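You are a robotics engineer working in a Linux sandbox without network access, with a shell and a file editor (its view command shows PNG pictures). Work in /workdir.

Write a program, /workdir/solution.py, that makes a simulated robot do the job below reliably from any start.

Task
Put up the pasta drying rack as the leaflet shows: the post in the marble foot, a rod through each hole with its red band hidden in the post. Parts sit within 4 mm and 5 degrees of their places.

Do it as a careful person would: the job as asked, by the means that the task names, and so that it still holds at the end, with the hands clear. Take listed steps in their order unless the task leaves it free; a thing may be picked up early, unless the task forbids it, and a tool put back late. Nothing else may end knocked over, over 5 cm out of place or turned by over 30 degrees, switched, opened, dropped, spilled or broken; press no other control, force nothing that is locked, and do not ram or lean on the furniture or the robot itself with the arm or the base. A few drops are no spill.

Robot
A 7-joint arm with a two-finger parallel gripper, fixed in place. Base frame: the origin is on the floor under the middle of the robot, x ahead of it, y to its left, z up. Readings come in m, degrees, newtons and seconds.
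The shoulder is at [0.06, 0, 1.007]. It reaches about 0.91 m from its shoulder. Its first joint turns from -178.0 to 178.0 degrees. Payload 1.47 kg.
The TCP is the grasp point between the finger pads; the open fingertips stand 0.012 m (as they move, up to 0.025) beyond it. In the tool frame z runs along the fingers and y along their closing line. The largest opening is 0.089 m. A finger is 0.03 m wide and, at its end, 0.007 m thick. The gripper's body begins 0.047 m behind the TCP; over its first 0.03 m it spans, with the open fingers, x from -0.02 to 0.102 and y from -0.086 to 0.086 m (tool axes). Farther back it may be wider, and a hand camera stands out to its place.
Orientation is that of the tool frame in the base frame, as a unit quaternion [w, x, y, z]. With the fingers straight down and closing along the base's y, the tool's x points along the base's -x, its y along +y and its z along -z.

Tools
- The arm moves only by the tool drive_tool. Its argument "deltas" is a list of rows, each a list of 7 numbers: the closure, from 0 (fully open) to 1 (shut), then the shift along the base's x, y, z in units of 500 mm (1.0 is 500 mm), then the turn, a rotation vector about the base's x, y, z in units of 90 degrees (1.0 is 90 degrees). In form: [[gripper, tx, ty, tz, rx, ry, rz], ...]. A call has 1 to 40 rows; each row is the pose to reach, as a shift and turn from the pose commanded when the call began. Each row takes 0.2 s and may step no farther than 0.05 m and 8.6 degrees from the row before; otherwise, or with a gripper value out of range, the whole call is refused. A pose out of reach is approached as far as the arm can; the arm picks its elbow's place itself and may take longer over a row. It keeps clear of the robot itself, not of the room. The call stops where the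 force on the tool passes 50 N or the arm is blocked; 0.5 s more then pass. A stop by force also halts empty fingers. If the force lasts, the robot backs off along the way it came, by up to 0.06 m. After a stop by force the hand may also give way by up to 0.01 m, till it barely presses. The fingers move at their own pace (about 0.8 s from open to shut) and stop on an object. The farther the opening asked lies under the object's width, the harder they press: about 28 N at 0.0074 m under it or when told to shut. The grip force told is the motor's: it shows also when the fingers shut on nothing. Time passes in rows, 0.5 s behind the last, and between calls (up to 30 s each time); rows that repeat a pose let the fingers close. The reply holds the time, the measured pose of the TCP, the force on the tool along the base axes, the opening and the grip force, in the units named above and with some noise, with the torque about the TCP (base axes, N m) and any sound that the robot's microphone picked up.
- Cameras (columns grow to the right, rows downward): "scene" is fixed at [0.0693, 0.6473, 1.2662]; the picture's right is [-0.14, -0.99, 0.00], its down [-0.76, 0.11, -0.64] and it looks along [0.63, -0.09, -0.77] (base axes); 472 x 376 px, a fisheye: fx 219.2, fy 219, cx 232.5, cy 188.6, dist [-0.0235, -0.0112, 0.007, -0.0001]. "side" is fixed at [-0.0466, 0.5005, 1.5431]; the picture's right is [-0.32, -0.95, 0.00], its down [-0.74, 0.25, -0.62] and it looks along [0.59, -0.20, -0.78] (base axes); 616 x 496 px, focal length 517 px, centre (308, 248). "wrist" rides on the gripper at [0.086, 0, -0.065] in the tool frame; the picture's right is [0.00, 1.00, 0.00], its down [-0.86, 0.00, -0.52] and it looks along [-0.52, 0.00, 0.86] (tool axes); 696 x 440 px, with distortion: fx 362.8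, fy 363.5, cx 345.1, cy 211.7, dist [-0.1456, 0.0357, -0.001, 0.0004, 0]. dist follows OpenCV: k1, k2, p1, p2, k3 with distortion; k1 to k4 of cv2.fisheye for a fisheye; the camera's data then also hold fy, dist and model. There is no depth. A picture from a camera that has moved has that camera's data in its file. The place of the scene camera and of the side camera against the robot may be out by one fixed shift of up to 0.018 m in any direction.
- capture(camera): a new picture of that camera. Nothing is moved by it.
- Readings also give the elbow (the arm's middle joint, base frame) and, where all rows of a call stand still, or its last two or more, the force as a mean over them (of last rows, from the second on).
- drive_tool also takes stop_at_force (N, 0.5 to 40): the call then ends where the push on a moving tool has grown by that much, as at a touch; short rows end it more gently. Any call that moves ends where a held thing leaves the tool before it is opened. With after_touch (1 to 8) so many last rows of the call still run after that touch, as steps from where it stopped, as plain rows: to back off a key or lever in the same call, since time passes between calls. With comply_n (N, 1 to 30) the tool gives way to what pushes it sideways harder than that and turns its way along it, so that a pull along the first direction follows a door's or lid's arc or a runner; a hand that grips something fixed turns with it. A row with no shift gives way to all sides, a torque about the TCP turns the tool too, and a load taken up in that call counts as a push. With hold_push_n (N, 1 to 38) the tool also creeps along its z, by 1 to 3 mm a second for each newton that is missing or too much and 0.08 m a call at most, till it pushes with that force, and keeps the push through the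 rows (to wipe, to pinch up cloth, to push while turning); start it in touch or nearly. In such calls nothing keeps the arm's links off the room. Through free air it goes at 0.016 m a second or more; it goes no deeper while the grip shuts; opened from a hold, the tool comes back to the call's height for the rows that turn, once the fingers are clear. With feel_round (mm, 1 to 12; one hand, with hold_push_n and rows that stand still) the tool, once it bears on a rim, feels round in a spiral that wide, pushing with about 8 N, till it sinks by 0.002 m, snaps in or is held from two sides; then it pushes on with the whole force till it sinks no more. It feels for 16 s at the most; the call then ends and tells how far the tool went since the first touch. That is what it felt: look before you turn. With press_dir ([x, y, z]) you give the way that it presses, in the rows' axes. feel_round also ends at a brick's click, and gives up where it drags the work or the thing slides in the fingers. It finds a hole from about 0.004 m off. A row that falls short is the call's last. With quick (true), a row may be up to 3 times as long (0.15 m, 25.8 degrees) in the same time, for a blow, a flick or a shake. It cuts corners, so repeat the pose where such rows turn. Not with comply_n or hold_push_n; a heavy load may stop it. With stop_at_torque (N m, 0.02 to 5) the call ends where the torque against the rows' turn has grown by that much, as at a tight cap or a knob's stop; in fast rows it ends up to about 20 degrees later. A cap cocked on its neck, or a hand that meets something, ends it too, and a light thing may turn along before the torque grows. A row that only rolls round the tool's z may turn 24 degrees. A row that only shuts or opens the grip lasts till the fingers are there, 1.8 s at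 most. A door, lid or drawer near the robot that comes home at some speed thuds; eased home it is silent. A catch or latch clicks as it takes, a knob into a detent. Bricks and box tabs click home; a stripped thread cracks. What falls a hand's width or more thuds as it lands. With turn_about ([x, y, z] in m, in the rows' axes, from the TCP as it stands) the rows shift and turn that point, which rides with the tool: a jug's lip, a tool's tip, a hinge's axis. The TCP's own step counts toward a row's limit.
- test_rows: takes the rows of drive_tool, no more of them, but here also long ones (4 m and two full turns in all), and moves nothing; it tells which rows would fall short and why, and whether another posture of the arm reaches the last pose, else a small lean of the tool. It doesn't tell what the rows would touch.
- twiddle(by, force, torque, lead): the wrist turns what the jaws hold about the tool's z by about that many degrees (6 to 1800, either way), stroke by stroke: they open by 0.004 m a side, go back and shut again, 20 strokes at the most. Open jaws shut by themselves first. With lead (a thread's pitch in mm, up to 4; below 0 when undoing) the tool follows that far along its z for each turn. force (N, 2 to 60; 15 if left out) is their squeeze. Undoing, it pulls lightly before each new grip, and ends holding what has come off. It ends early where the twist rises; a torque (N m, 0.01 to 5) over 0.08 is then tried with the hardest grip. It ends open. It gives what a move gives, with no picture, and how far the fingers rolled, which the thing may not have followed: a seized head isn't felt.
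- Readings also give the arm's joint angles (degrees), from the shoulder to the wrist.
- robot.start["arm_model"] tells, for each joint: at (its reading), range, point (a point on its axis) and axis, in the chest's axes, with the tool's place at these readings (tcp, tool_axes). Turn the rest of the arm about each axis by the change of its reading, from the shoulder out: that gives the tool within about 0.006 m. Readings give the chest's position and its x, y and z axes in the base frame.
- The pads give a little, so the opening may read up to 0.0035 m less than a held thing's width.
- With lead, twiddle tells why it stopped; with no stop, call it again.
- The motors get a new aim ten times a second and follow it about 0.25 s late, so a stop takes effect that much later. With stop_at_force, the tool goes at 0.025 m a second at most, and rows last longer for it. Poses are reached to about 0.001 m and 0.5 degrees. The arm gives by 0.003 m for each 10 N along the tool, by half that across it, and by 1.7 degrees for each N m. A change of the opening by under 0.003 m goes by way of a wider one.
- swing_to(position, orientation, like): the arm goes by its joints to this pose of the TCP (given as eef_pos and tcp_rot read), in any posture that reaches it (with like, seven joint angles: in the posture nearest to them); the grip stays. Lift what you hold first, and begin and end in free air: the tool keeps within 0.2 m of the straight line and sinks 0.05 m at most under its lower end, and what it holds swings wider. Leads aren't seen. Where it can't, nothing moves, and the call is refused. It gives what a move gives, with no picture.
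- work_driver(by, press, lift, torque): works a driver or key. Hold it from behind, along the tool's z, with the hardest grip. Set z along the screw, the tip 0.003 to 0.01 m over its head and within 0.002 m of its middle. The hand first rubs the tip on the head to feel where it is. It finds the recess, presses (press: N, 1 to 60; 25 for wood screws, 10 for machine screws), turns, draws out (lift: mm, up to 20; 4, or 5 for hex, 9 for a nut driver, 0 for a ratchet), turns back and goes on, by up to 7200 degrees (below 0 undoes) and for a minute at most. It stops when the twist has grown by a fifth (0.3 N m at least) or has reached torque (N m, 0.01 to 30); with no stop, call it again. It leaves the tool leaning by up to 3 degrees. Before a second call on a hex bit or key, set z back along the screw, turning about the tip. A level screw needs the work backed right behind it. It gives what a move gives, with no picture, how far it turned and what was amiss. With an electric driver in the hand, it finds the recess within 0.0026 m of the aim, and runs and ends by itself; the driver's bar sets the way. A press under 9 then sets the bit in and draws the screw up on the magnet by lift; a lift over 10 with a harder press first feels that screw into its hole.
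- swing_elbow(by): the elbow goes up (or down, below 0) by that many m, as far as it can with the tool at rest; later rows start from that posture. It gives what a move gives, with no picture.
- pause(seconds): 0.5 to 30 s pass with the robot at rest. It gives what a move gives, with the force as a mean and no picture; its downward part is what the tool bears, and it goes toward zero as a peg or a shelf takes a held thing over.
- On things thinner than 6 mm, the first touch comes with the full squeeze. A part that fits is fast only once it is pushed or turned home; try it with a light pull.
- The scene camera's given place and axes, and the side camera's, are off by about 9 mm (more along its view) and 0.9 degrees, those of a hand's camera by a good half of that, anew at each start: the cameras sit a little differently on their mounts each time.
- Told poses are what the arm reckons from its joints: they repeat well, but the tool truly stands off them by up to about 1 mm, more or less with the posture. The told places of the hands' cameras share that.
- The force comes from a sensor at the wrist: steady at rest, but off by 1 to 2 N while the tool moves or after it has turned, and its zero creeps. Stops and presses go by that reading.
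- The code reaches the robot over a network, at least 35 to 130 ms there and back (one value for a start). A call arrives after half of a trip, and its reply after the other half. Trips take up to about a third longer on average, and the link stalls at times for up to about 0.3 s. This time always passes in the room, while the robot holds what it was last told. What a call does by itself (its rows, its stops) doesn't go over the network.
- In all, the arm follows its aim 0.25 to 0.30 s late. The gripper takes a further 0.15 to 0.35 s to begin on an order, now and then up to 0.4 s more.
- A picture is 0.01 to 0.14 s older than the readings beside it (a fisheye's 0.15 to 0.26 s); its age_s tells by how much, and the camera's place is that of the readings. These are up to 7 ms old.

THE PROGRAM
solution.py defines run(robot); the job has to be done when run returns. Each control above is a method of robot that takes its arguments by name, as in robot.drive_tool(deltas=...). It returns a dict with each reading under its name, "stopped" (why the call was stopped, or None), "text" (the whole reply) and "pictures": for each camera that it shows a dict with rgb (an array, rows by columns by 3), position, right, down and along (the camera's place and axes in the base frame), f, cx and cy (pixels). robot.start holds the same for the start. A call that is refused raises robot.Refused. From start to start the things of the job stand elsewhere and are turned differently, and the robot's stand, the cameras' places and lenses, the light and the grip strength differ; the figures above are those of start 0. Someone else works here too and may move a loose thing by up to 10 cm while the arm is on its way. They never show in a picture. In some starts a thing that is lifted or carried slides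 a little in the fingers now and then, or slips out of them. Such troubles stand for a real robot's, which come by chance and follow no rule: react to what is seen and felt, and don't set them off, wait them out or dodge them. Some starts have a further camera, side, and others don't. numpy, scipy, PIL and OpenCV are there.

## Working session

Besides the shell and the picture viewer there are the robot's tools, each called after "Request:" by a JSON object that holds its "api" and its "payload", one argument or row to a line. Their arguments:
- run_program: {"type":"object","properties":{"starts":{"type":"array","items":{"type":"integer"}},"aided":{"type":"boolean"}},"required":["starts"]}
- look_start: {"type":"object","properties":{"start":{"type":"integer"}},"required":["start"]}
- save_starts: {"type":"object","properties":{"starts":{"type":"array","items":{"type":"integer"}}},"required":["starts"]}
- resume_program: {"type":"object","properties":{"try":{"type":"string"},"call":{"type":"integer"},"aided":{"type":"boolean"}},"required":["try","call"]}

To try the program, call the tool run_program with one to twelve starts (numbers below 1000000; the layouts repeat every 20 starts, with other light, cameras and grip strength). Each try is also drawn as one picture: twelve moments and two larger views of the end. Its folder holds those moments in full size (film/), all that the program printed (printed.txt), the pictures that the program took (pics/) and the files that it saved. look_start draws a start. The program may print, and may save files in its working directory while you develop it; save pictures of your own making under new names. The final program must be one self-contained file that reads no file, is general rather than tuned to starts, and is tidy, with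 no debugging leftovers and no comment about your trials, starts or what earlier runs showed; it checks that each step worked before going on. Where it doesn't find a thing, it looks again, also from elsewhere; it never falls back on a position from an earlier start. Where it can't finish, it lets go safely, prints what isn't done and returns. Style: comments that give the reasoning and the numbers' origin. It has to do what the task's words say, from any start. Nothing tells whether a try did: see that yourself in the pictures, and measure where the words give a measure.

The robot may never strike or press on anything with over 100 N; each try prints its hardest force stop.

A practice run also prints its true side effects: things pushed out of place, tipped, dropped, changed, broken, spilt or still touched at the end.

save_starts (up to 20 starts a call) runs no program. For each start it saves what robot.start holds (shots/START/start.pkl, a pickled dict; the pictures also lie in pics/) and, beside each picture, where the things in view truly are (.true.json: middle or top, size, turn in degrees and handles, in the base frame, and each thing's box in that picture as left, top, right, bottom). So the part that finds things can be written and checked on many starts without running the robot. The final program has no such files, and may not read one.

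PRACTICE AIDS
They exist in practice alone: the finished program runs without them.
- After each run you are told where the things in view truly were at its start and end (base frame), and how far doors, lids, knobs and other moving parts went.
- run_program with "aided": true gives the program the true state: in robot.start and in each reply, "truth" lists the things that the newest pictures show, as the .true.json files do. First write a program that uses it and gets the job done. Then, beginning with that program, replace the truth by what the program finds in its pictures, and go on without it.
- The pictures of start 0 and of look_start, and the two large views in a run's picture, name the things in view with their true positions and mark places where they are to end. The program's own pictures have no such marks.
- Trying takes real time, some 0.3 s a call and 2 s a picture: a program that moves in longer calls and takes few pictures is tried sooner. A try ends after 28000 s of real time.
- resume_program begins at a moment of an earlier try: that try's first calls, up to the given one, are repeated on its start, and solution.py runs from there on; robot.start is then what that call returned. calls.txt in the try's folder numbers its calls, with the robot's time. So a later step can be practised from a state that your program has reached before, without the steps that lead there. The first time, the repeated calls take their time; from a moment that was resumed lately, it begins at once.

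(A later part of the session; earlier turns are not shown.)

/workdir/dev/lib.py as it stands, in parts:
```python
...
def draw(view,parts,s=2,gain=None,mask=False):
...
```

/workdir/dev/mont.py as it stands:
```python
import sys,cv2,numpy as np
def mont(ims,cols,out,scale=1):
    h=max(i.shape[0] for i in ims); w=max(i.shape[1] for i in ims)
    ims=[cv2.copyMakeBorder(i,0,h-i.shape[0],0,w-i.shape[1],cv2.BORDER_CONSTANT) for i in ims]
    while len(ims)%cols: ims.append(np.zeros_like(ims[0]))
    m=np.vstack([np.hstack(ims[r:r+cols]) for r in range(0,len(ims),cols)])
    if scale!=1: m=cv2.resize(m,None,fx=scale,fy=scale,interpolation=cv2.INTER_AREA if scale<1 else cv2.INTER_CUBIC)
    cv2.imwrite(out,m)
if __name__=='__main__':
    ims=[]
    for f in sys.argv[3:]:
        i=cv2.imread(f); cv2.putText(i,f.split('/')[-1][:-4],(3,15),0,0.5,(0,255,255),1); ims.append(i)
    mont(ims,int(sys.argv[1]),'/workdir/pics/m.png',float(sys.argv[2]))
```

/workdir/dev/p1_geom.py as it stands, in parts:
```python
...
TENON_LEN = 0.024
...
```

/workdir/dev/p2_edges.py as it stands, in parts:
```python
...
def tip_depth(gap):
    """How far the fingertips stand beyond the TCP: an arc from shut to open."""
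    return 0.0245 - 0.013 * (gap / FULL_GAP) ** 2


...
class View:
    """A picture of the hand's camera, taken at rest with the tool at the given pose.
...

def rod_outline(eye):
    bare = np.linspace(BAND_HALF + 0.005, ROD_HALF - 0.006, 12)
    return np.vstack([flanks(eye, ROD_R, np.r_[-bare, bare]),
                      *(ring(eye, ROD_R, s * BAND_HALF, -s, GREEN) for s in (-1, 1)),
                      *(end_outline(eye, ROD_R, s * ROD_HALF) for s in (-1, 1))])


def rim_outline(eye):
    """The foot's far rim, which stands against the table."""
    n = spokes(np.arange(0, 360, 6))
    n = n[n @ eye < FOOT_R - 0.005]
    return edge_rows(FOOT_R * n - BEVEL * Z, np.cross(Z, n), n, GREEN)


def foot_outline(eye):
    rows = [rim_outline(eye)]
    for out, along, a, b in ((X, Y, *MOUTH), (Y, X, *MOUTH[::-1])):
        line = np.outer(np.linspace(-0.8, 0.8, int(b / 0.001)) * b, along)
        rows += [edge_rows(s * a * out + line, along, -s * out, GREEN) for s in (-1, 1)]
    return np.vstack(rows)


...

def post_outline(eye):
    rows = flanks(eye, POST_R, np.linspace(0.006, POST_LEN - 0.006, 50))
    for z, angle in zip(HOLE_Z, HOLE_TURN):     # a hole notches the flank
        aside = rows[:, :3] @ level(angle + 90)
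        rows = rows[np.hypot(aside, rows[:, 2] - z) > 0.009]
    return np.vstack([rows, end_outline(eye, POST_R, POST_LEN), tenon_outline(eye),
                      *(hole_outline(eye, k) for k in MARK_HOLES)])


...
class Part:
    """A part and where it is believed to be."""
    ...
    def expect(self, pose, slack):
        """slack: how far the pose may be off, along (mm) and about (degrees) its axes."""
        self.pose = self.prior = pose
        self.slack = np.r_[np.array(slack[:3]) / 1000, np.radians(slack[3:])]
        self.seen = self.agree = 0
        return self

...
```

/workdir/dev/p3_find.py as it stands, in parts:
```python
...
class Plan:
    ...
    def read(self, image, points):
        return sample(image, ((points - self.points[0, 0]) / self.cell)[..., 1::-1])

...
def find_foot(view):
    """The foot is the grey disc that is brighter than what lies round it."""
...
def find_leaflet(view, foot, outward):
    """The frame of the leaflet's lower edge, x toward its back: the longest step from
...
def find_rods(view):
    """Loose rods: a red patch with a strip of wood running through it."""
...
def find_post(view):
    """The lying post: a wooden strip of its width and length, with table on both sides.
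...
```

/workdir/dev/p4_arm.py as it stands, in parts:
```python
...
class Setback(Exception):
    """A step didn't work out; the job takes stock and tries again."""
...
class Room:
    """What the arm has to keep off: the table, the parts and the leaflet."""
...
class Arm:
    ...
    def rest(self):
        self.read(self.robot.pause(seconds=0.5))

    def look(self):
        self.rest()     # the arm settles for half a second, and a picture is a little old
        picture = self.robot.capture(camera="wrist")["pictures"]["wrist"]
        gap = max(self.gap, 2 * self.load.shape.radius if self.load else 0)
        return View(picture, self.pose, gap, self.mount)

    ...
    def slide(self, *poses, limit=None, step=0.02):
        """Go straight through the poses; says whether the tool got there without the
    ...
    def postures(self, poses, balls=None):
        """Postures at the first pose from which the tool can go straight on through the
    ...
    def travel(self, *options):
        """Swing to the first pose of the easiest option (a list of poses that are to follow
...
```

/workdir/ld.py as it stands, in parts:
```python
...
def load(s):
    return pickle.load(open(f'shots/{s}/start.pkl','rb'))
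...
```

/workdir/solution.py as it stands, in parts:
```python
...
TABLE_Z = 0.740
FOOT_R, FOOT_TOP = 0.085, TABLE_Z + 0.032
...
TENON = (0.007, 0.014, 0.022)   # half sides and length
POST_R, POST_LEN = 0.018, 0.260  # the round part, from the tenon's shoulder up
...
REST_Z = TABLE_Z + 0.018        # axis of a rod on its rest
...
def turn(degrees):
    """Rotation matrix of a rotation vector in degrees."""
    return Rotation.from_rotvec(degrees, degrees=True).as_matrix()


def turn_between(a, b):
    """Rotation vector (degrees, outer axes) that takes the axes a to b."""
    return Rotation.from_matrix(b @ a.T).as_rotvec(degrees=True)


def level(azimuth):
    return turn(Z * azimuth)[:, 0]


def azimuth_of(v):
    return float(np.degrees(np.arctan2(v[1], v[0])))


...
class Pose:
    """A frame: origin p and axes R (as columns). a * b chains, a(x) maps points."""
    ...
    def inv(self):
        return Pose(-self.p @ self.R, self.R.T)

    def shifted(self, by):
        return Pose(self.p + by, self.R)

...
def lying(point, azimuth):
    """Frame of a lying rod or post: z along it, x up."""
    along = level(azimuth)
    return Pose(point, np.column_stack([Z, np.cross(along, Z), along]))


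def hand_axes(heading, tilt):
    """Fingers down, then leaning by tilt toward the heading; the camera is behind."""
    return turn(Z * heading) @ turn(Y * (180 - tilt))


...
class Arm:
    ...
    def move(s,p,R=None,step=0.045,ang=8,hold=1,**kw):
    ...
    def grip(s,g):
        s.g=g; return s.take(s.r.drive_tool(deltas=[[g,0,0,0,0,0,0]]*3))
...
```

```bash
cd /workdir
cat > dev/p5_job.py <<'E'
# ---------------------------------------------------------------- the job
def grasp(point, heading, tilt, width, below):
    """Tool pose that holds a level round part at a point of its axis, with the middle of
    the fingertips so far below the axis."""
    R = hand_axes(heading, tilt)
    return Pose(point + (below / np.cos(np.radians(tilt)) - tip_depth(width)) * R[:, 2], R)


class Job:
    def __init__(self, robot):
        self.room = Room()
        self.arm = Arm(robot, self.room)
        self.foot = self.post = None
        self.loose = []         # rods that lie about
        self.placed = {}        # rods in the post, by hole

    def update_room(self):
        parts = [self.foot, self.post, *self.loose, *self.placed.values()]
        self.room.parts = [part for part in parts if part and part is not self.arm.load]

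    def vantage(self, target, distance, heading, tilt):
        """Tool pose that has the target in the free part of the picture, over the fingers."""
        R = hand_axes(heading, tilt)
        sight = turn(Y * -24) @ Z
        return Pose(target - R @ (distance * sight + self.arm.mount.pose.p), R)

    def look_at(self, target, distance, tilt, headings=(-25, 25)):
        """headings count from the target's bearing; the arm takes the easiest."""
        bearing = self.arm.bearing(target)
        self.arm.travel(*([self.vantage(target, distance, bearing + h, tilt)] for h in headings))
        return self.arm.look()

    def search_foot(self):
        for bearing in (15, -35, 65, -85, 115):
            spot = self.arm.chain.shoulder * [1, 1, 0] + 0.45 * level(bearing) + TABLE_Z * Z
            foot = find_foot(self.look_at(spot, 0.58, -12))
            if foot:
                return foot
        raise Setback("the marble foot is not to be seen")

    def survey(self):
        self.foot = self.search_foot()
        view = self.look_at(self.foot.pose.p, 0.55, -5)
        self.room.leaflet = find_leaflet(view, self.foot, self.arm.bearing(self.foot.pose.p))
        self.loose, self.post = find_rods(view), find_post(view)
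        self.room.floor = TABLE_Z
        self.update_room()
        trace("survey", self.foot.pose, self.room.leaflet, len(self.loose), self.post and self.post.pose)  #DEV
        return view

    def calibrate(self, first):
        views = [first]
        self.foot.expect(Pose([*self.foot.pose.p[:2], FOOT_TOP], self.foot.pose.R),
                         (20, 20, 0.3, 0.01, 0.01, 5))
        for rod in self.loose:
            rod.expect(lying([*rod.pose.p[:2], REST_Z], azimuth_of(rod.pose.R[:, 2])),
                       (0.3, 20, 20, 5, 0.05, 0.01))
        parts = [self.foot, *self.loose]
        fit(views, parts, 10, calibrate=True)
        side = np.sign(self.arm.joints[6])
        for heading, tilt, distance in ((30, 15, 0.3), (90, -15, 0.3), (170, -22, 0.32),
                                        (-100, 5, 0.24), (-40, -20, 0.22)):
            views.append(self.look_at(self.foot.pose.p, distance, tilt, [side * heading]))
            fit(views, parts, 14, calibrate=True)
            trace("mount", self.arm.mount.prior.inv() * self.arm.mount.pose, self.foot.pose, [round(p.share, 2) for p in parts])  #DEV

    def take(self, part, width):
        """Shut the fingers on the part."""
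        self.arm.grip(0)
        trace("gap", self.arm.gap)  #DEV
        if not width - 0.0045 < self.arm.gap < width + 0.002:
            raise Setback("the fingers missed the part")
        self.arm.load, self.arm.held = part, self.arm.pose.inv() * part.pose
        self.update_room()

    def release(self, gap):
        self.arm.load = None
        self.arm.grip(gap)
        self.update_room()

    def check_load(self):
        arm = self.arm
        view = arm.look()
        fit([view], [arm.load.expect(arm.load.pose, (3, 3, 5, 2, 2, 3))], 12)
        trace("held", arm.load.prior.inv() * arm.load.pose, arm.load.seen, arm.load.share)  #DEV
        arm.held = arm.pose.inv() * arm.load.pose

    def lift_post(self):
        arm, post = self.arm, self.post
        middle = post.pose(0.11 * Z)
        side = azimuth_of(post.pose.R[:, 2]) - arm.bearing(middle)
        view = self.look_at(middle, 0.3, 0, [side, side - 90])
        self.post = post = find_post(view)
        heading = azimuth_of(post.pose.R[:, 2])
        trace("post", post.pose(0.117 * Z), heading, post.share)  #DEV
        self.update_room()
        choices = []
        for tilt in (-35, -25, -15, -5, 5):
            hold = grasp([*post.pose((0.135 + tilt / 1500) * Z)[:2], TABLE_Z + POST_R], heading, tilt,
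                         2 * POST_R, 0.013 - 0.015 * np.sin(np.radians(abs(tilt))))
            seat = self.seat(hold.inv() * post.pose) * post.pose.inv() * hold
            found = [arm.postures([pose.shifted(0.06 * Z), pose]) for pose in (hold, seat)]
            trace("tilt", tilt, [f and round(f[0][0], 2) for f in found])  #DEV
            if all(found):
                choices.append((sum(f[0][0] for f in found), hold))
        hold = min(choices, key=lambda c: c[0])[1]
        arm.grip(0.054)
        arm.travel([hold.shifted(0.06 * Z), hold])
        arm.move(hold, limit=8)
        self.take(post, 2 * POST_R)
        self.check_load()
        arm.move(hold.shifted(0.06 * Z), step=0.01)
        self.check_load()

    def seat(self, held):
        """The post's pose in the foot; of the two, that with the hand on the robot's side."""
        seats = [self.foot.pose * Pose(R=turn(Z * a)) for a in (0, 180)]
        outward = level(self.arm.bearing(self.foot.pose.p))
        return max(seats, key=lambda seat: (seat * held.inv()).R[:, 2] @ outward)

    def plant_post(self):
        arm = self.arm
        seat = self.seat(arm.held)
        far = np.sign((arm.held.inv()).R[0, 2])
        toward = np.array([far, 1, 0])
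        corner = toward * [*TENON, 0]

        def tool(lean, inset, depth):
            R = turn(np.cross(Z, toward) * lean)
            at = corner - inset * toward - depth * Z
            return seat * Pose(at - R @ (corner - TENON_LEN * Z), R) * arm.held.inv()

        def where(name):
            arm.rest()
            now = seat.inv() * arm.pose * arm.held
            trace(name, 1000 * (now(corner - TENON_LEN * Z) - corner) * [far, 1, 1], now, arm.force)

        arm.travel([tool(7, 0.004, -0.04), tool(7, 0.004, 0), tool(0, 0, TENON_LEN)])
        self.check_load()
        arm.move(tool(7, 0.004, -0.006))
        where("above")
        trace(arm.slide(tool(7, 0.004, 0.005), limit=3, step=0.001))
        where("touch")
        depth = -(seat.inv() * arm.pose * arm.held)(corner - TENON_LEN * Z)[2]
        trace(arm.slide(tool(7, -0.002, depth + 0.001), limit=10, step=0.001))
        where("corner")
        trace(arm.slide(tool(7, -0.002, depth + 0.004), limit=8, step=0.001))
        where("down")
        trace(arm.slide(tool(3, -0.0015, depth + 0.004), tool(0, -0.001, depth + 0.004), limit=10, step=0.002))
        where("upright")
        trace(arm.slide(tool(0, 0, TENON_LEN + 0.006), limit=15, step=0.002))
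        where("home")
        self.release(0.07)
        arm.move(arm.aim.shifted(-0.06 * arm.aim.R[:, 2]))
        self.post.expect(seat, (3, 3, 5, 2, 2, 3))
        self.update_room()
        views = [self.look_at(seat(0.13 * Z), 0.27, 25, [h]) for h in (-40, -90)]
        fit(views, [self.post, self.foot.expect(self.foot.pose, (5, 5, 1, 0.01, 0.01, 0.01))], 10, [self.post])
        trace("stands", seat.inv() * self.post.pose, self.post.share, self.foot.pose, self.foot.share)


def run(robot):
    job = Job(robot)
    job.calibrate(job.survey())
    job.lift_post()
    job.plant_post()
E
cat > dev/hooks.py <<'E'


# ---- development tracing
import pickle as _pk, time as _tm
_FITS, _ROB = [], [None]
def _fmt(x):
    if isinstance(x, Pose):
        return "<" + " ".join("%.1f" % v for v in x.p * 1000) + " | " + " ".join("%.2f" % v for v in turn_between(np.eye(3), x.R)) + ">"
    if isinstance(x, (np.ndarray, list, tuple)): return "[" + " ".join(_fmt(v) for v in x) + "]"
    if isinstance(x, (float, np.floating)): return "%.4g" % round(float(x), 4)
    return str(x)
def trace(*a): print("#%d" % _ROB[0].n, *map(_fmt, a))
_vi = View.__init__
def _init(s, picture, *a):
    _vi(s, picture, *a); s.num = _ROB[0].pics; s.meta = {k: v for k, v in picture.items() if k != "rgb"}
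View.__init__ = _init
def trace_fit(views, parts):
    pp = lambda p: (p.p, p.R)
    v = views[-1]
    _FITS.append(dict(call=_ROB[0].n, views=[(v.num, v.meta, pp(v.tool), v.gap) for v in views], mount=pp(v.mount.pose),
                      parts=[(p.shape.outline.__name__, pp(p.pose), pp(p.prior), p.slack, p.seen, p.share) for p in parts]))
class _Wrap:
    def __init__(s, r): s.r, s.start, s.Refused, s.n, s.pics = r, r.start, r.Refused, 0, 0
    def __getattr__(s, name):
        def call(**kw):
            s.n += 1
            try: out = getattr(s.r, name)(**kw)
            except s.Refused as e:
                print("#%d" % s.n, "REFUSED", name, e); raise
            if name == "capture" and kw["camera"] == "wrist": s.pics += 1
            if out.get("stopped"): print("#%d" % s.n, "stopped:", out["stopped"][:90], out.get("wrist_force"))
            for k in out:
                if "sound" in k or "hear" in k: print("#%d" % s.n, "SOUND", k, out[k])
            s.last = out
            return out
        return call
_run = run
def run(robot):
    _ROB[0] = _Wrap(robot); del _FITS[:]; t = _tm.time(); c = _tm.process_time()
    try: _run(_ROB[0])
    finally:
        _pk.dump(_FITS, open("fits.pkl", "wb"))
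        print("real %.0f cpu %.0f pics %d" % (_tm.time() - t, _tm.process_time() - c, _ROB[0].pics)); print(" " * 1600)
E
cat > dev/build.sh <<'E'
cd /workdir
if [ "$1" = final ]; then cat dev/p[0-9]_*.py | grep -v '#DEV$' > solution.py; else cat dev/p[0-9]_*.py $1 dev/hooks.py > solution.py; fi
python3 -c "import ast;ast.parse(open('solution.py').read())"
E
cat > dev/fits.py <<'E'
# usage: fits.py RUNPREFIX [cols scale call...]   (lists fits, or draws the last fit made at those calls)
from lib import *
SH={'rod_outline':ROD,'post_outline':POST,'foot_outline':FOOT,'rim_outline':RIM}
def loadfits(run):
    d=glob.glob(f'/workdir/runs/{run}*')[0]
    return d,pickle.load(open(d+'/fits.pkl','rb'))
def getfit(d,f):
    pics=sorted(glob.glob(d+'/pics/*_wrist.png'),key=lambda n:int(n.split('/')[-1].split('_')[0]))
    m=Part(None,Pose(*f['mount']))
    V=[View(dict(meta,rgb=cv2.imread(pics[n])[...,::-1]),Pose(*t),g,m) for n,meta,t,g in f['views']]
    P=[]
    for name,pose,prior,slack,seen,share in f['parts']:
        p=Part(SH[name],Pose(*prior)); p.pose=Pose(*pose); p.slack=slack; P.append(p)
    return V,P
if __name__=='__main__':
    d,F=loadfits(sys.argv[1])
    if len(sys.argv)==2:
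        for f in F: print(f['call'],[v[0] for v in f['views']],[(p[0][:4],int(p[4]),round(float(p[5]),2)) for p in f['parts']])
    else:
        ims=[]
        for c in sys.argv[4:]:
            V,P=getfit(d,[f for f in F if f['call']<=int(c.rstrip('a'))][-1])
            for v in (V if c.endswith('a') else V[-1:]):
                im=draw(v,P,float(sys.argv[3])); cv2.putText(im,c,(3,15),0,0.5,(0,255,255)); ims.append(im)
        mont(ims,int(sys.argv[2]),'/workdir/pics/m.png')
E
sh dev/build.sh
```

```text
(no output)
```

Request:
{"api": "run_program", "payload": {
  "starts": [2]
}}

```text
start 2: the program crashed; ended at 25 s after 21 calls; force stops 0; side effects: none; picture: runs/004_start2/film.png
truly, at the start (base frame, m): rack post middle [0.462, -0.345, 0.758], turned -90.0 degrees; drying rod middle [0.48, 0.304, 0.758], turned -115.0 degrees; drying rod middle [0.461, 0.263, 0.758], turned -115.0 degrees; drying rod middle [0.441, 0.222, 0.758], turned -115.0 degrees; drying rod middle [0.422, 0.181, 0.758], turned -115.0 degrees; drying rod middle [0.401, -0.139, 0.758], turned -81.0 degrees; drying rod middle [0.408, -0.183, 0.758], turned -81.0 degrees; drying rod middle [0.415, -0.227, 0.758], turned -81.0 degrees; drying rod middle [0.422, -0.272, 0.758], turned -81.0 degrees; marble foot middle [0.515, 0.01, 0.756], turned -90.0 degrees; rod rest middle [0.412, -0.206, 0.748], turned -81.0 degrees; leaflet middle [0.77, 0.002, 0.873], turned -100.0 degrees; rod rest middle [0.451, 0.241, 0.748], turned -115.0 degrees
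truly, at the end (base frame, m): rack post middle [0.462, -0.345, 0.758], turned -90.0 degrees; drying rod middle [0.48, 0.304, 0.758], turned -115.0 degrees; drying rod middle [0.461, 0.263, 0.758], turned -115.0 degrees; drying rod middle [0.441, 0.222, 0.758], turned -115.0 degrees; drying rod middle [0.422, 0.181, 0.758], turned -115.0 degrees; drying rod middle [0.401, -0.139, 0.758], turned -81.0 degrees; drying rod middle [0.408, -0.183, 0.758], turned -81.0 degrees; drying rod middle [0.415, -0.227, 0.758], turned -81.0 degrees; drying rod middle [0.422, -0.272, 0.758], turned -81.0 degrees; marble foot middle [0.515, 0.01, 0.756], turned -90.0 degrees; leaflet middle [0.77, 0.002, 0.873], turned -100.0 degrees; rod rest middle [0.412, -0.206, 0.748], turned -81.0 degrees; rod rest middle [0.451, 0.241, 0.748], turned -115.0 degrees
 mount <-0.9 -4.3 -10.2 | -0.01 -0.08 0.89> <512.9 10.8 771.9 | 0.00 0.00 -0.42> [0.97 0.99 0.95 0.93 0.99 0.92 0.98 0.93 0.96]
#18 travel 0 0.14 [-16 22 10 99 6 75 -149] 1
#21 mount <-1.1 -5.9 -8.9 | -0.20 -0.11 1.18> <513.3 11.0 771.1 | 0.00 0.00 -0.43> [0.97 0.95 0.94 0.95 0.95 0.89 0.96 0.95 0.94]
real 47 cpu 4 pics 7
                                                                                                                                                                                                                                                                                                                                                                                                                                                                                                                                                                                                                                                                                                                                                                                                                                                                                                                                                                                                                                                                                                                                                                                                                                                                     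                                                                                                                                                                                                                                                                                                                                                                                           
Traceback (most recent call last):
  File "solution.py", line 986, in run
    try: _run(_ROB[0])
         ~~~~^^^^^^^^^
  File "solution.py", line 945, in run
    job.lift_post()
    ~~~~~~~~~~~~~^^
  File "solution.py", line 870, in lift_post
    middle = post.pose(0.11 * Z)
             ^^^^^^^^^
AttributeError: 'NoneType' object has no attribute 'pose'
```

```bash
cd /workdir; cat runs/004*/printed.txt | grep -v '^ *$'
```

```text
#0 travel 1 0.13 [-105 -13 105 65 6 120 142] 1
#3 travel 1 0.12 [-49 -12 38 85 5 108 141] 1
#6 survey <520.2 17.2 764.1 | 0.00 0.00 0.85> <669.9 -8.9 740.0 | 0.00 0.00 -9.88> 8 None
#6 travel 0 0.11 [-4 -22 -4 144 10 47 133] 1
#9 mount <-1.6 -4.1 -10.2 | -0.05 -0.37 0.41> <515.0 8.5 771.9 | -0.00 0.00 0.37> [1 1 1 1 0.97 1 0.99 0.94 0.96]
#9 travel 0 0.05 [-13 -1 24 117 -15 66 106] 1
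#12 mount <0.6 -4.6 -10.0 | 0.02 -0.34 0.76> <512.6 10.3 771.8 | -0.00 0.00 -0.28> [1 1 1 1 0.98 1 0.99 0.97 0.97]
#12 travel 0 0.15 [8 -28 -3 147 -10 40 20] 1
#15 mount <-0.4 -4.2 -10.4 | -0.01 -0.13 0.81> <512.7 10.8 772.2 | -0.00 0.00 -0.34> [1 0.99 0.99 0.92 0.99 0.93 0.99 0.92 0.96]
#15 travel 0 0.15 [-42 2 48 123 -7 56 -71] 1
#18 mount <-0.9 -4.3 -10.2 | -0.01 -0.08 0.89> <512.9 10.8 771.9 | 0.00 0.00 -0.42> [0.97 0.99 0.95 0.93 0.99 0.92 0.98 0.93 0.96]
#18 travel 0 0.14 [-16 22 10 99 6 75 -149] 1
#21 mount <-1.1 -5.9 -8.9 | -0.20 -0.11 1.18> <513.3 11.0 771.1 | 0.00 0.00 -0.43> [0.97 0.95 0.94 0.95 0.95 0.89 0.96 0.95 0.94]
real 47 cpu 4 pics 7
Traceback (most recent call last):
  File "solution.py", line 986, in run
    try: _run(_ROB[0])
         ~~~~^^^^^^^^^
  File "solution.py", line 945, in run
    job.lift_post()
    ~~~~~~~~~~~~~^^
  File "solution.py", line 870, in lift_post
    middle = post.pose(0.11 * Z)
             ^^^^^^^^^
AttributeError: 'NoneType' object has no attribute 'pose'
```

```bash
cd /workdir && ls dev runs && wc -l dev/*.py && cat dev/build.sh dev/hooks.py dev/p1_geom.py
```

```text
dev:
base0.py
build.sh
fits.py
hooks.py
kin0.py
lib.py
mont.py
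p1_geom.py
p2_edges.py
p3_find.py
p4_arm.py
p5_job.py
t1.py
t2.py
t3.py
t4.py
t5.py
t6.py
t7.py
t8.py

runs:
002_start2
003_start16
004_start2
   28 dev/base0.py
   25 dev/fits.py
   43 dev/hooks.py
   36 dev/kin0.py
   24 dev/lib.py
   13 dev/mont.py
  112 dev/p1_geom.py
  279 dev/p2_edges.py
  130 dev/p3_find.py
  259 dev/p4_arm.py
  166 dev/p5_job.py
   18 dev/t1.py
   11 dev/t2.py
   27 dev/t3.py
   35 dev/t4.py
   18 dev/t5.py
   11 dev/t6.py
   15 dev/t7.py
   16 dev/t8.py
 1266 total
cd /workdir
if [ "$1" = final ]; then cat dev/p[0-9]_*.py | grep -v '#DEV$' > solution.py; else cat dev/p[0-9]_*.py $1 dev/hooks.py > solution.py; fi
python3 -c "import ast;ast.parse(open('solution.py').read())"


# ---- development tracing
import pickle as _pk, time as _tm
_FITS, _ROB = [], [None]
def _fmt(x):
    if isinstance(x, Pose):
        return "<" + " ".join("%.1f" % v for v in x.p * 1000) + " | " + " ".join("%.2f" % v for v in turn_between(np.eye(3), x.R)) + ">"
    if isinstance(x, (np.ndarray, list, tuple)): return "[" + " ".join(_fmt(v) for v in x) + "]"
    if isinstance(x, (float, np.floating)): return "%.4g" % round(float(x), 4)
    return str(x)
def trace(*a): print("#%d" % _ROB[0].n, *map(_fmt, a))
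_vi = View.__init__
def _init(s, picture, *a):
    _vi(s, picture, *a); s.num = _ROB[0].pics; s.meta = {k: v for k, v in picture.items() if k != "rgb"}
View.__init__ = _init
def trace_fit(views, parts):
    pp = lambda p: (p.p, p.R)
    v = views[-1]
    _FITS.append(dict(call=_ROB[0].n, views=[(v.num, v.meta, pp(v.tool), v.gap) for v in views], mount=pp(v.mount.pose),
                      parts=[(p.shape.outline.__name__, pp(p.pose), pp(p.prior), p.slack, p.seen, p.share) for p in parts]))
class _Wrap:
    def __init__(s, r): s.r, s.start, s.Refused, s.n, s.pics = r, r.start, r.Refused, 0, 0
    def __getattr__(s, name):
        def call(**kw):
            s.n += 1
            try: out = getattr(s.r, name)(**kw)
            except s.Refused as e:
                print("#%d" % s.n, "REFUSED", name, e); raise
            if name == "capture" and kw["camera"] == "wrist": s.pics += 1
            if out.get("stopped"): print("#%d" % s.n, "stopped:", out["stopped"][:90], out.get("wrist_force"))
            for k in out:
                if "sound" in k or "hear" in k: print("#%d" % s.n, "SOUND", k, out[k])
            s.last = out
            return out
        return call
_run = run
def run(robot):
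    _ROB[0] = _Wrap(robot); del _FITS[:]; t = _tm.time(); c = _tm.process_time()
    try: _run(_ROB[0])
    finally:
        _pk.dump(_FITS, open("fits.pkl", "wb"))
        print("real %.0f cpu %.0f pics %d" % (_tm.time() - t, _tm.process_time() - c, _ROB[0].pics)); print(" " * 1600)
from collections import namedtuple

import cv2
import numpy as np
from scipy import ndimage
from scipy.spatial.transform import Rotation

# ---------------------------------------------------------------- the kit
# Measures of the furniture and the parts, in m and degrees.
TABLE_Z = 0.740
FOOT_R, FOOT_TOP = 0.085, TABLE_Z + 0.032
MOUTH = (0.0082, 0.0152)        # half sides of the socket
TENON = (0.008, 0.015)          # half sides of the post's tenon
TENON_LEN = 0.024
POST_R, POST_LEN = 0.018, 0.258  # the round part, from the tenon's shoulder up
HOLE_MOUTH = (0.0069, 0.0077)   # half width and half height of a hole's bevelled mouth
HOLE_Z = 0.105 + 0.019 * np.arange(8)
HOLE_TURN = 22.5 * (np.arange(8) - 4)
ROD_R, ROD_HALF, BAND_HALF = 0.006, 0.130, 0.016
BEVEL = 0.002                   # on the rods' ends, the post's top and the foot's rim
REST_Z = TABLE_Z + 0.018        # axis of a rod on its rest

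FULL_GAP = 0.089                # the gripper's largest opening

X, Y, Z = np.eye(3)


# ---------------------------------------------------------------- geometry
def unit(v):
    return v / np.maximum(np.linalg.norm(v, axis=-1, keepdims=True), 1e-12)


def turn(degrees):
    """Rotation matrix of a rotation vector in degrees."""
    return Rotation.from_rotvec(degrees, degrees=True).as_matrix()


def turn_between(a, b):
    """Rotation vector (degrees, outer axes) that takes the axes a to b."""
    return Rotation.from_matrix(b @ a.T).as_rotvec(degrees=True)


def level(azimuth):
    return turn(Z * azimuth)[:, 0]


def azimuth_of(v):
    return float(np.degrees(np.arctan2(v[1], v[0])))


def wrap(degrees, period=360):
    return (degrees + period / 2) % period - period / 2


class Pose:
    """A frame: origin p and axes R (as columns). a * b chains, a(x) maps points."""

    def __init__(self, p=(0, 0, 0), R=np.eye(3)):
        self.p, self.R = np.array(p, float), np.array(R, float)

    def __mul__(self, other):
        return Pose(self(other.p), self.R @ other.R)

    def __call__(self, points):
        return np.asarray(points) @ self.R.T + self.p

    def inv(self):
        return Pose(-self.p @ self.R, self.R.T)

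    def shifted(self, by):
        return Pose(self.p + by, self.R)

    def nudged(self, step):
        """Moved in its own axes by three shifts (m) and three turns (rad)."""
        return self * Pose(step[:3], turn(np.degrees(step[3:])))

    def offset(self, other):
        """The step by which nudged() reaches the other pose."""
        d = self.inv() * other
        return np.r_[d.p, Rotation.from_matrix(d.R).as_rotvec()]


def lying(point, azimuth):
    """Frame of a lying rod or post: z along it, x up."""
    along = level(azimuth)
    return Pose(point, np.column_stack([Z, np.cross(along, Z), along]))


def hand_axes(heading, tilt):
    """Fingers down, then leaning by tilt toward the heading; the camera is behind."""
    return turn(Z * heading) @ turn(Y * (180 - tilt))


def between(a, b, count):
    """count poses on the straight way from a to b, ending with b."""
    spin = turn_between(a.R, b.R)
    return [Pose(a.p + f * (b.p - a.p), turn(f * spin) @ a.R)
            for f in np.linspace(0, 1, count + 1)[1:]]


def steps_for(a, b, length, angle):
    return int(max(np.linalg.norm(b.p - a.p) / length,
                   np.linalg.norm(turn_between(a.R, b.R)) / angle)) + 1


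def to_segment(points, a, b):
    """Distances of points from the segment a-b."""
    d = b - a
    share = np.sum((points - a) * d, -1, keepdims=True) / np.sum(d * d, -1, keepdims=True)
    return np.linalg.norm(points - a - np.clip(share, 0, 1) * d, axis=-1)
```

```bash
cd /workdir && cat dev/p2_edges.py
```

```text
# ---------------------------------------------------------------- pictures
# An edge is sought in the channel that falls across it, going outward.
RED, GREEN, WOOD = range(3)


def tip_depth(gap):
    """How far the fingertips stand beyond the TCP: an arc from shut to open."""
    return 0.0245 - 0.013 * (gap / FULL_GAP) ** 2


def finger_blocks(gap):
    """Corners (tool frame) of three blocks round one finger: tip, shank and knuckle."""
    y, z = gap / 2, tip_depth(gap)
    return [np.array([(x, y + dy, z - dz) for x in (-0.015, 0.015) for dy in ys for dz in zs])
            for ys, zs in (((0, 0.008), (0, 0.045)), ((0, 0.013), (0.013, 0.045)),
                           ((0.002, 0.021), (0.036, 0.055)))]


def sample(image, pixels):
    """Values of an image at a 2-D array of pixels; 0 outside it."""
    return cv2.remap(np.float32(image), np.float32(pixels), None, cv2.INTER_LINEAR)


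class View:
    """A picture of the hand's camera, taken at rest with the tool at the given pose.
    mount.pose is the camera's pose on the tool; all views share it."""

    def __init__(self, picture, tool, gap, mount):
        self.tool, self.gap, self.mount = tool, gap, mount
        self.focal = np.array([picture["f"], picture.get("fy", picture["f"])])
        self.centre = np.array([picture["cx"], picture["cy"]])
        self.dist = np.r_[picture.get("dist", []), np.zeros(5)][:5]
        self.rgb = cv2.GaussianBlur(np.float32(picture["rgb"]), (0, 0), 0.7)
        # Logarithms make edges alike in any light; the 4 quiets the grain in the dark.
        red, green, blue = np.moveaxis(np.log(self.rgb + 4), -1, 0)
        self.channels = np.dstack([red, green, 2 * (red - blue)])

    @property
    def camera(self):
        return self.tool * self.mount.pose

    def pixels(self, q):
        """Pixels of points in the camera's frame; far outside for those not ahead."""
        k1, k2, p1, p2, k3 = self.dist
        depth = np.maximum(q[..., 2], 0.4 * np.hypot(q[..., 0], q[..., 1]) + 1e-6)
        x, y = q[..., 0] / depth, q[..., 1] / depth
        r2 = x * x + y * y
        k = 1 + r2 * (k1 + r2 * (k2 + r2 * k3))
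        bent = np.stack([x * k + 2 * p1 * x * y + p2 * (r2 + 2 * x * x),
                         y * k + 2 * p2 * x * y + p1 * (r2 + 2 * y * y)], -1)
        return bent * self.focal + self.centre

    def project(self, points):
        return self.pixels(self.camera.inv()(points))

    def clear(self):
        """Mask of the pixels that the fingers don't cover."""
        mask = np.ones(self.rgb.shape[:2], np.float32)
        for side in (-1, 1):
            for block in finger_blocks(self.gap):
                corners = self.project(self.tool(block * [1, side, 1]))
                cv2.fillConvexPoly(mask, cv2.convexHull(np.int32(corners)), 0)
        return mask


# ---------------------------------------------------------------- outlines
# An outline is a table of the edge points that show from an eye, in the part's own
# frame. Columns: the point, the edge's direction, the outward direction, the channel.
def edge_rows(points, along, outward, channel):
    rows = np.empty((len(points), 10))
    rows[:, :3], rows[:, 3:6], rows[:, 6:9], rows[:, 9] = points, along, outward, channel
    return rows


def spokes(degrees):
    a = np.radians(degrees)
    return np.column_stack([np.cos(a), np.sin(a), 0 * a])


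def flanks(eye, radius, heights):
    """The two lines along which the eye grazes a wooden cylinder round z."""
    half = np.degrees(np.arccos(min(1, radius / np.hypot(*eye[:2]))))
    return np.vstack([edge_rows(radius * n + np.outer(heights, Z), Z, n, WOOD)
                      for n in spokes(azimuth_of(eye) + np.array([-half, half]))])


def ring(eye, radius, height, outward, channel):
    """The middle of the half circle round z that faces the eye."""
    n = spokes(azimuth_of(eye) + np.linspace(-40, 40, 7))
    return edge_rows(radius * n + height * Z, np.cross(Z, n), outward * Z, channel)


def end_outline(eye, radius, height):
    """Which rim bounds a bevelled end depends on how steeply the eye looks along it."""
    out = np.sign(height)
    steep = (eye[2] - height) * out / np.hypot(*eye[:2])
    if abs(steep) < 1:
        radius -= BEVEL
    else:
        height -= out * BEVEL
    return ring(-np.sign(steep) * eye, radius, height, out, WOOD)


def rod_outline(eye):
    bare = np.linspace(BAND_HALF + 0.005, ROD_HALF - 0.006, 12)
    return np.vstack([flanks(eye, ROD_R, np.r_[-bare, bare]),
                      *(ring(eye, ROD_R, s * BAND_HALF, -s, GREEN) for s in (-1, 1)),
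                      *(end_outline(eye, ROD_R, s * ROD_HALF) for s in (-1, 1))])


def rim_outline(eye):
    """The foot's far rim, which stands against the table."""
    n = spokes(np.arange(0, 360, 6))
    n = n[n @ eye < FOOT_R - 0.005]
    return edge_rows(FOOT_R * n - BEVEL * Z, np.cross(Z, n), n, GREEN)


def foot_outline(eye):
    rows = [rim_outline(eye)]
    for out, along, a, b in ((X, Y, *MOUTH), (Y, X, *MOUTH[::-1])):
        line = np.outer(np.linspace(-0.8, 0.8, int(b / 0.001)) * b, along)
        rows += [edge_rows(s * a * out + line, along, -s * out, GREEN) for s in (-1, 1)]
    return np.vstack(rows)


def hole_outline(eye, k):
    """Rim of hole k on the side that faces the eye, where it isn't seen too flat."""
    axis = level(HOLE_TURN[k])
    axis = axis * np.sign(axis @ eye)
    spoke = spokes(np.arange(0, 360, 20))[:, :2] * HOLE_MOUTH
    across = spoke @ [np.cross(Z, axis), Z]
    points = across + HOLE_Z[k] * Z + np.outer(np.sqrt(POST_R ** 2 - spoke[:, 0] ** 2), axis)
    normal = unit(points * [1, 1, 0])
    along = unit(np.cross(normal, across))
    rows = edge_rows(points, along, np.cross(normal, along), WOOD)
    return rows[np.sum(normal * unit(eye - points), 1) > 0.4]


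def tenon_outline(eye):
    """Edges of the tenon's lower half between a face that shows and one that doesn't."""
    sides = [(X, TENON[0]), (Y, TENON[1]), (-X, TENON[0]), (-Y, TENON[1])]
    rows = [np.zeros((0, 10))]
    for (n, a), (m, b) in zip(sides, sides[1:] + sides[:1]):
        if (eye @ n > a) != (eye @ m > b):
            line = np.outer(np.linspace(-0.9, -0.55, 4) * TENON_LEN, Z)
            rows.append(edge_rows(a * n + b * m + line, Z, n + m, WOOD))
        if (eye @ n > a) != (eye[2] < -TENON_LEN):
            line = np.outer(np.linspace(-0.85, 0.85, int(b / 0.0015)) * b, m)
            rows.append(edge_rows(a * n - TENON_LEN * Z + line, m, n - Z, WOOD))
    return np.vstack(rows)


# The fifth hole shows from one side only, so the other seven serve as marks.
MARK_HOLES = [0, 1, 2, 3, 5, 6, 7]


def post_outline(eye):
    rows = flanks(eye, POST_R, np.linspace(0.006, POST_LEN - 0.006, 50))
    for z, angle in zip(HOLE_Z, HOLE_TURN):     # a hole notches the flank
        aside = rows[:, :3] @ level(angle + 90)
        rows = rows[np.hypot(aside, rows[:, 2] - z) > 0.009]
    return np.vstack([rows, end_outline(eye, POST_R, POST_LEN), tenon_outline(eye),
                      *(hole_outline(eye, k) for k in MARK_HOLES)])


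# ---------------------------------------------------------------- fitting
# A shape: its outline, and the cylinder round z (from, to, radius) that it fills.
Shape = namedtuple("Shape", "outline low high radius")
ROD = Shape(rod_outline, -ROD_HALF, ROD_HALF, ROD_R)
POST = Shape(post_outline, -TENON_LEN, POST_LEN, POST_R)
FOOT = Shape(foot_outline, TABLE_Z - FOOT_TOP, 0, FOOT_R)
RIM = FOOT._replace(outline=rim_outline)


class Part:
    """A part and where it is believed to be."""

    def __init__(self, shape, pose, slack=(0.01,) * 6):
        self.shape = shape
        self.expect(pose, slack)

    def expect(self, pose, slack):
        """slack: how far the pose may be off, along (mm) and about (degrees) its axes."""
        self.pose = self.prior = pose
        self.slack = np.r_[np.array(slack[:3]) / 1000, np.radians(slack[3:])]
        self.seen = self.agree = 0
        return self

    @property
    def share(self):
        """Of the outline in view, the share that has an edge where the pose puts it.
        A handful of points proves nothing, so they count as 20 at least."""
        return self.agree / max(self.seen, 20)

    def distance(self, points):
        """How far points are outside the part."""
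        x, y, z = np.moveaxis(self.pose.inv()(points), -1, 0)
        aside = np.hypot(x, y) - self.shape.radius
        beyond = np.maximum(self.shape.low - z, z - self.shape.high)
        return np.where(np.minimum(aside, beyond) > 0, np.hypot(aside, beyond),
                        np.maximum(aside, beyond))

    def hides(self, eye, points):
        """Which points this rod or post covers, or nearly so, as seen from the eye."""
        eye, points = self.pose.inv()(eye), self.pose.inv()(points)
        sight = points - eye
        share = -(sight[:, :2] @ eye[:2]) / np.sum(sight[:, :2] ** 2, 1)
        nearest = eye + np.clip(share, 0, 1)[:, None] * sight
        return to_segment(nearest, self.shape.low * Z,
                          self.shape.high * Z) < self.shape.radius + 0.002


def match_edges(view, clear, part, reach, others):
    """Seek each outline point's edge within reach pixels. Gives the number of points
    in view, the distances to the edges found, and those distances' derivatives by the
    part's pose and by the mount."""
    to_camera = view.camera.inv() * part.pose
    rows = part.shape.outline(to_camera.inv().p)
    q = to_camera(rows[:, :3])
    at = view.pixels(q)
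    slope = np.stack([view.pixels(q + 1e-5 * e) - at for e in np.eye(3)], -1) / 1e-5
    along, outward = (np.einsum("nij,nj->ni", slope, rows[:, c:c + 3] @ to_camera.R.T)
                      for c in (3, 6))
    normal = unit(along)[:, ::-1] * [1, -1]
    normal *= np.sign(np.sum(normal * outward, 1))[:, None]
    steps = np.arange(-reach - 2.5, reach + 2.6, 0.5)
    line = at[:, None] + steps[:, None] * normal[:, None]
    free = ndimage.minimum_filter1d(sample(clear, line), 7, axis=1) > 0.99
    in_view = free[:, len(steps) // 2].copy()
    for other in others:
        if other is not part:
            in_view &= ~other.hides(view.camera.p, part.pose(rows[:, :3]))
    index = np.arange(len(rows))
    falls = -np.gradient(sample(view.channels, line), 0.5, axis=1)
    # Wood is yellower than marble and walls, and brighter than all else.
    falls[..., WOOD] = np.maximum(falls[..., WOOD], falls[..., RED])
    fall = falls[index, :, np.int32(rows[:, 9])] * free
    # The nearer of two like edges wins. The channel picks the edge; the change of
    # plain colour, which is linear in how much of a pixel is covered, places it.
    score = fall * np.exp(-0.5 * (steps / reach) ** 2) * (np.abs(steps) <= reach)
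    peak = np.clip(score.argmax(1), 4, len(steps) - 5)
    change = np.linalg.norm(np.gradient(sample(view.rgb, line), axis=1), axis=2)
    window = peak[:, None] + np.arange(-4, 5)
    weight = change[index[:, None], window]
    weight = np.maximum(weight - 0.5 * weight.max(1, keepdims=True), 0) + 1e-9
    distance = np.sum(weight * steps[window], 1) / weight.sum(1)
    found = in_view & (fall[index, peak] > 0.05)    # 5 % a pixel stands out of the grain
    by_q = np.einsum("ni,nij->nj", normal, slope)
    by_point = by_q @ to_camera.R
    slopes = np.hstack([by_point, np.cross(rows[:, :3], by_point), -by_q, -np.cross(q, by_q)])
    return in_view.sum(), distance[found], slopes[found]


def fit(views, parts, reach, others=(), calibrate=False):
    """Move the parts (to calibrate, also the camera's mount) till their outlines lie on
    the pictures' edges: Gauss-Newton with a shrinking search. others may hide them."""
    unknowns = [*parts, views[0].mount]
    size = 6 * (len(parts) + calibrate)
    clear = [view.clear() for view in views]
    for span in np.round(2 * np.r_[reach, np.geomspace(reach, 2, 6), 2, 2]) / 2:
        stiffness = np.concatenate([u.slack ** -2.0 for u in unknowns])
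        normal = np.diag(stiffness)
        pull = stiffness * np.concatenate([u.pose.offset(u.prior) for u in unknowns])
        for n, part in enumerate(parts):
            part.seen = part.agree = 0
            columns = np.r_[6 * n:6 * n + 6, -6:0]
            for view, mask in zip(views, clear):
                seen, miss, slopes = match_edges(view, mask, part, span, others)
                weighted = slopes.T / (1 + (miss / (0.5 * span)) ** 2) ** 2
                normal[np.ix_(columns, columns)] += weighted @ slopes
                pull[columns] += weighted @ miss
                part.seen += seen
                part.agree += np.sum(np.abs(miss) < 1.2)
        steps = np.linalg.solve(normal[:size, :size], pull[:size])
        for u, step in zip(unknowns, steps.reshape(-1, 6)):
            u.pose = u.pose.nudged(step)
    trace_fit(views, parts)  #DEV
```

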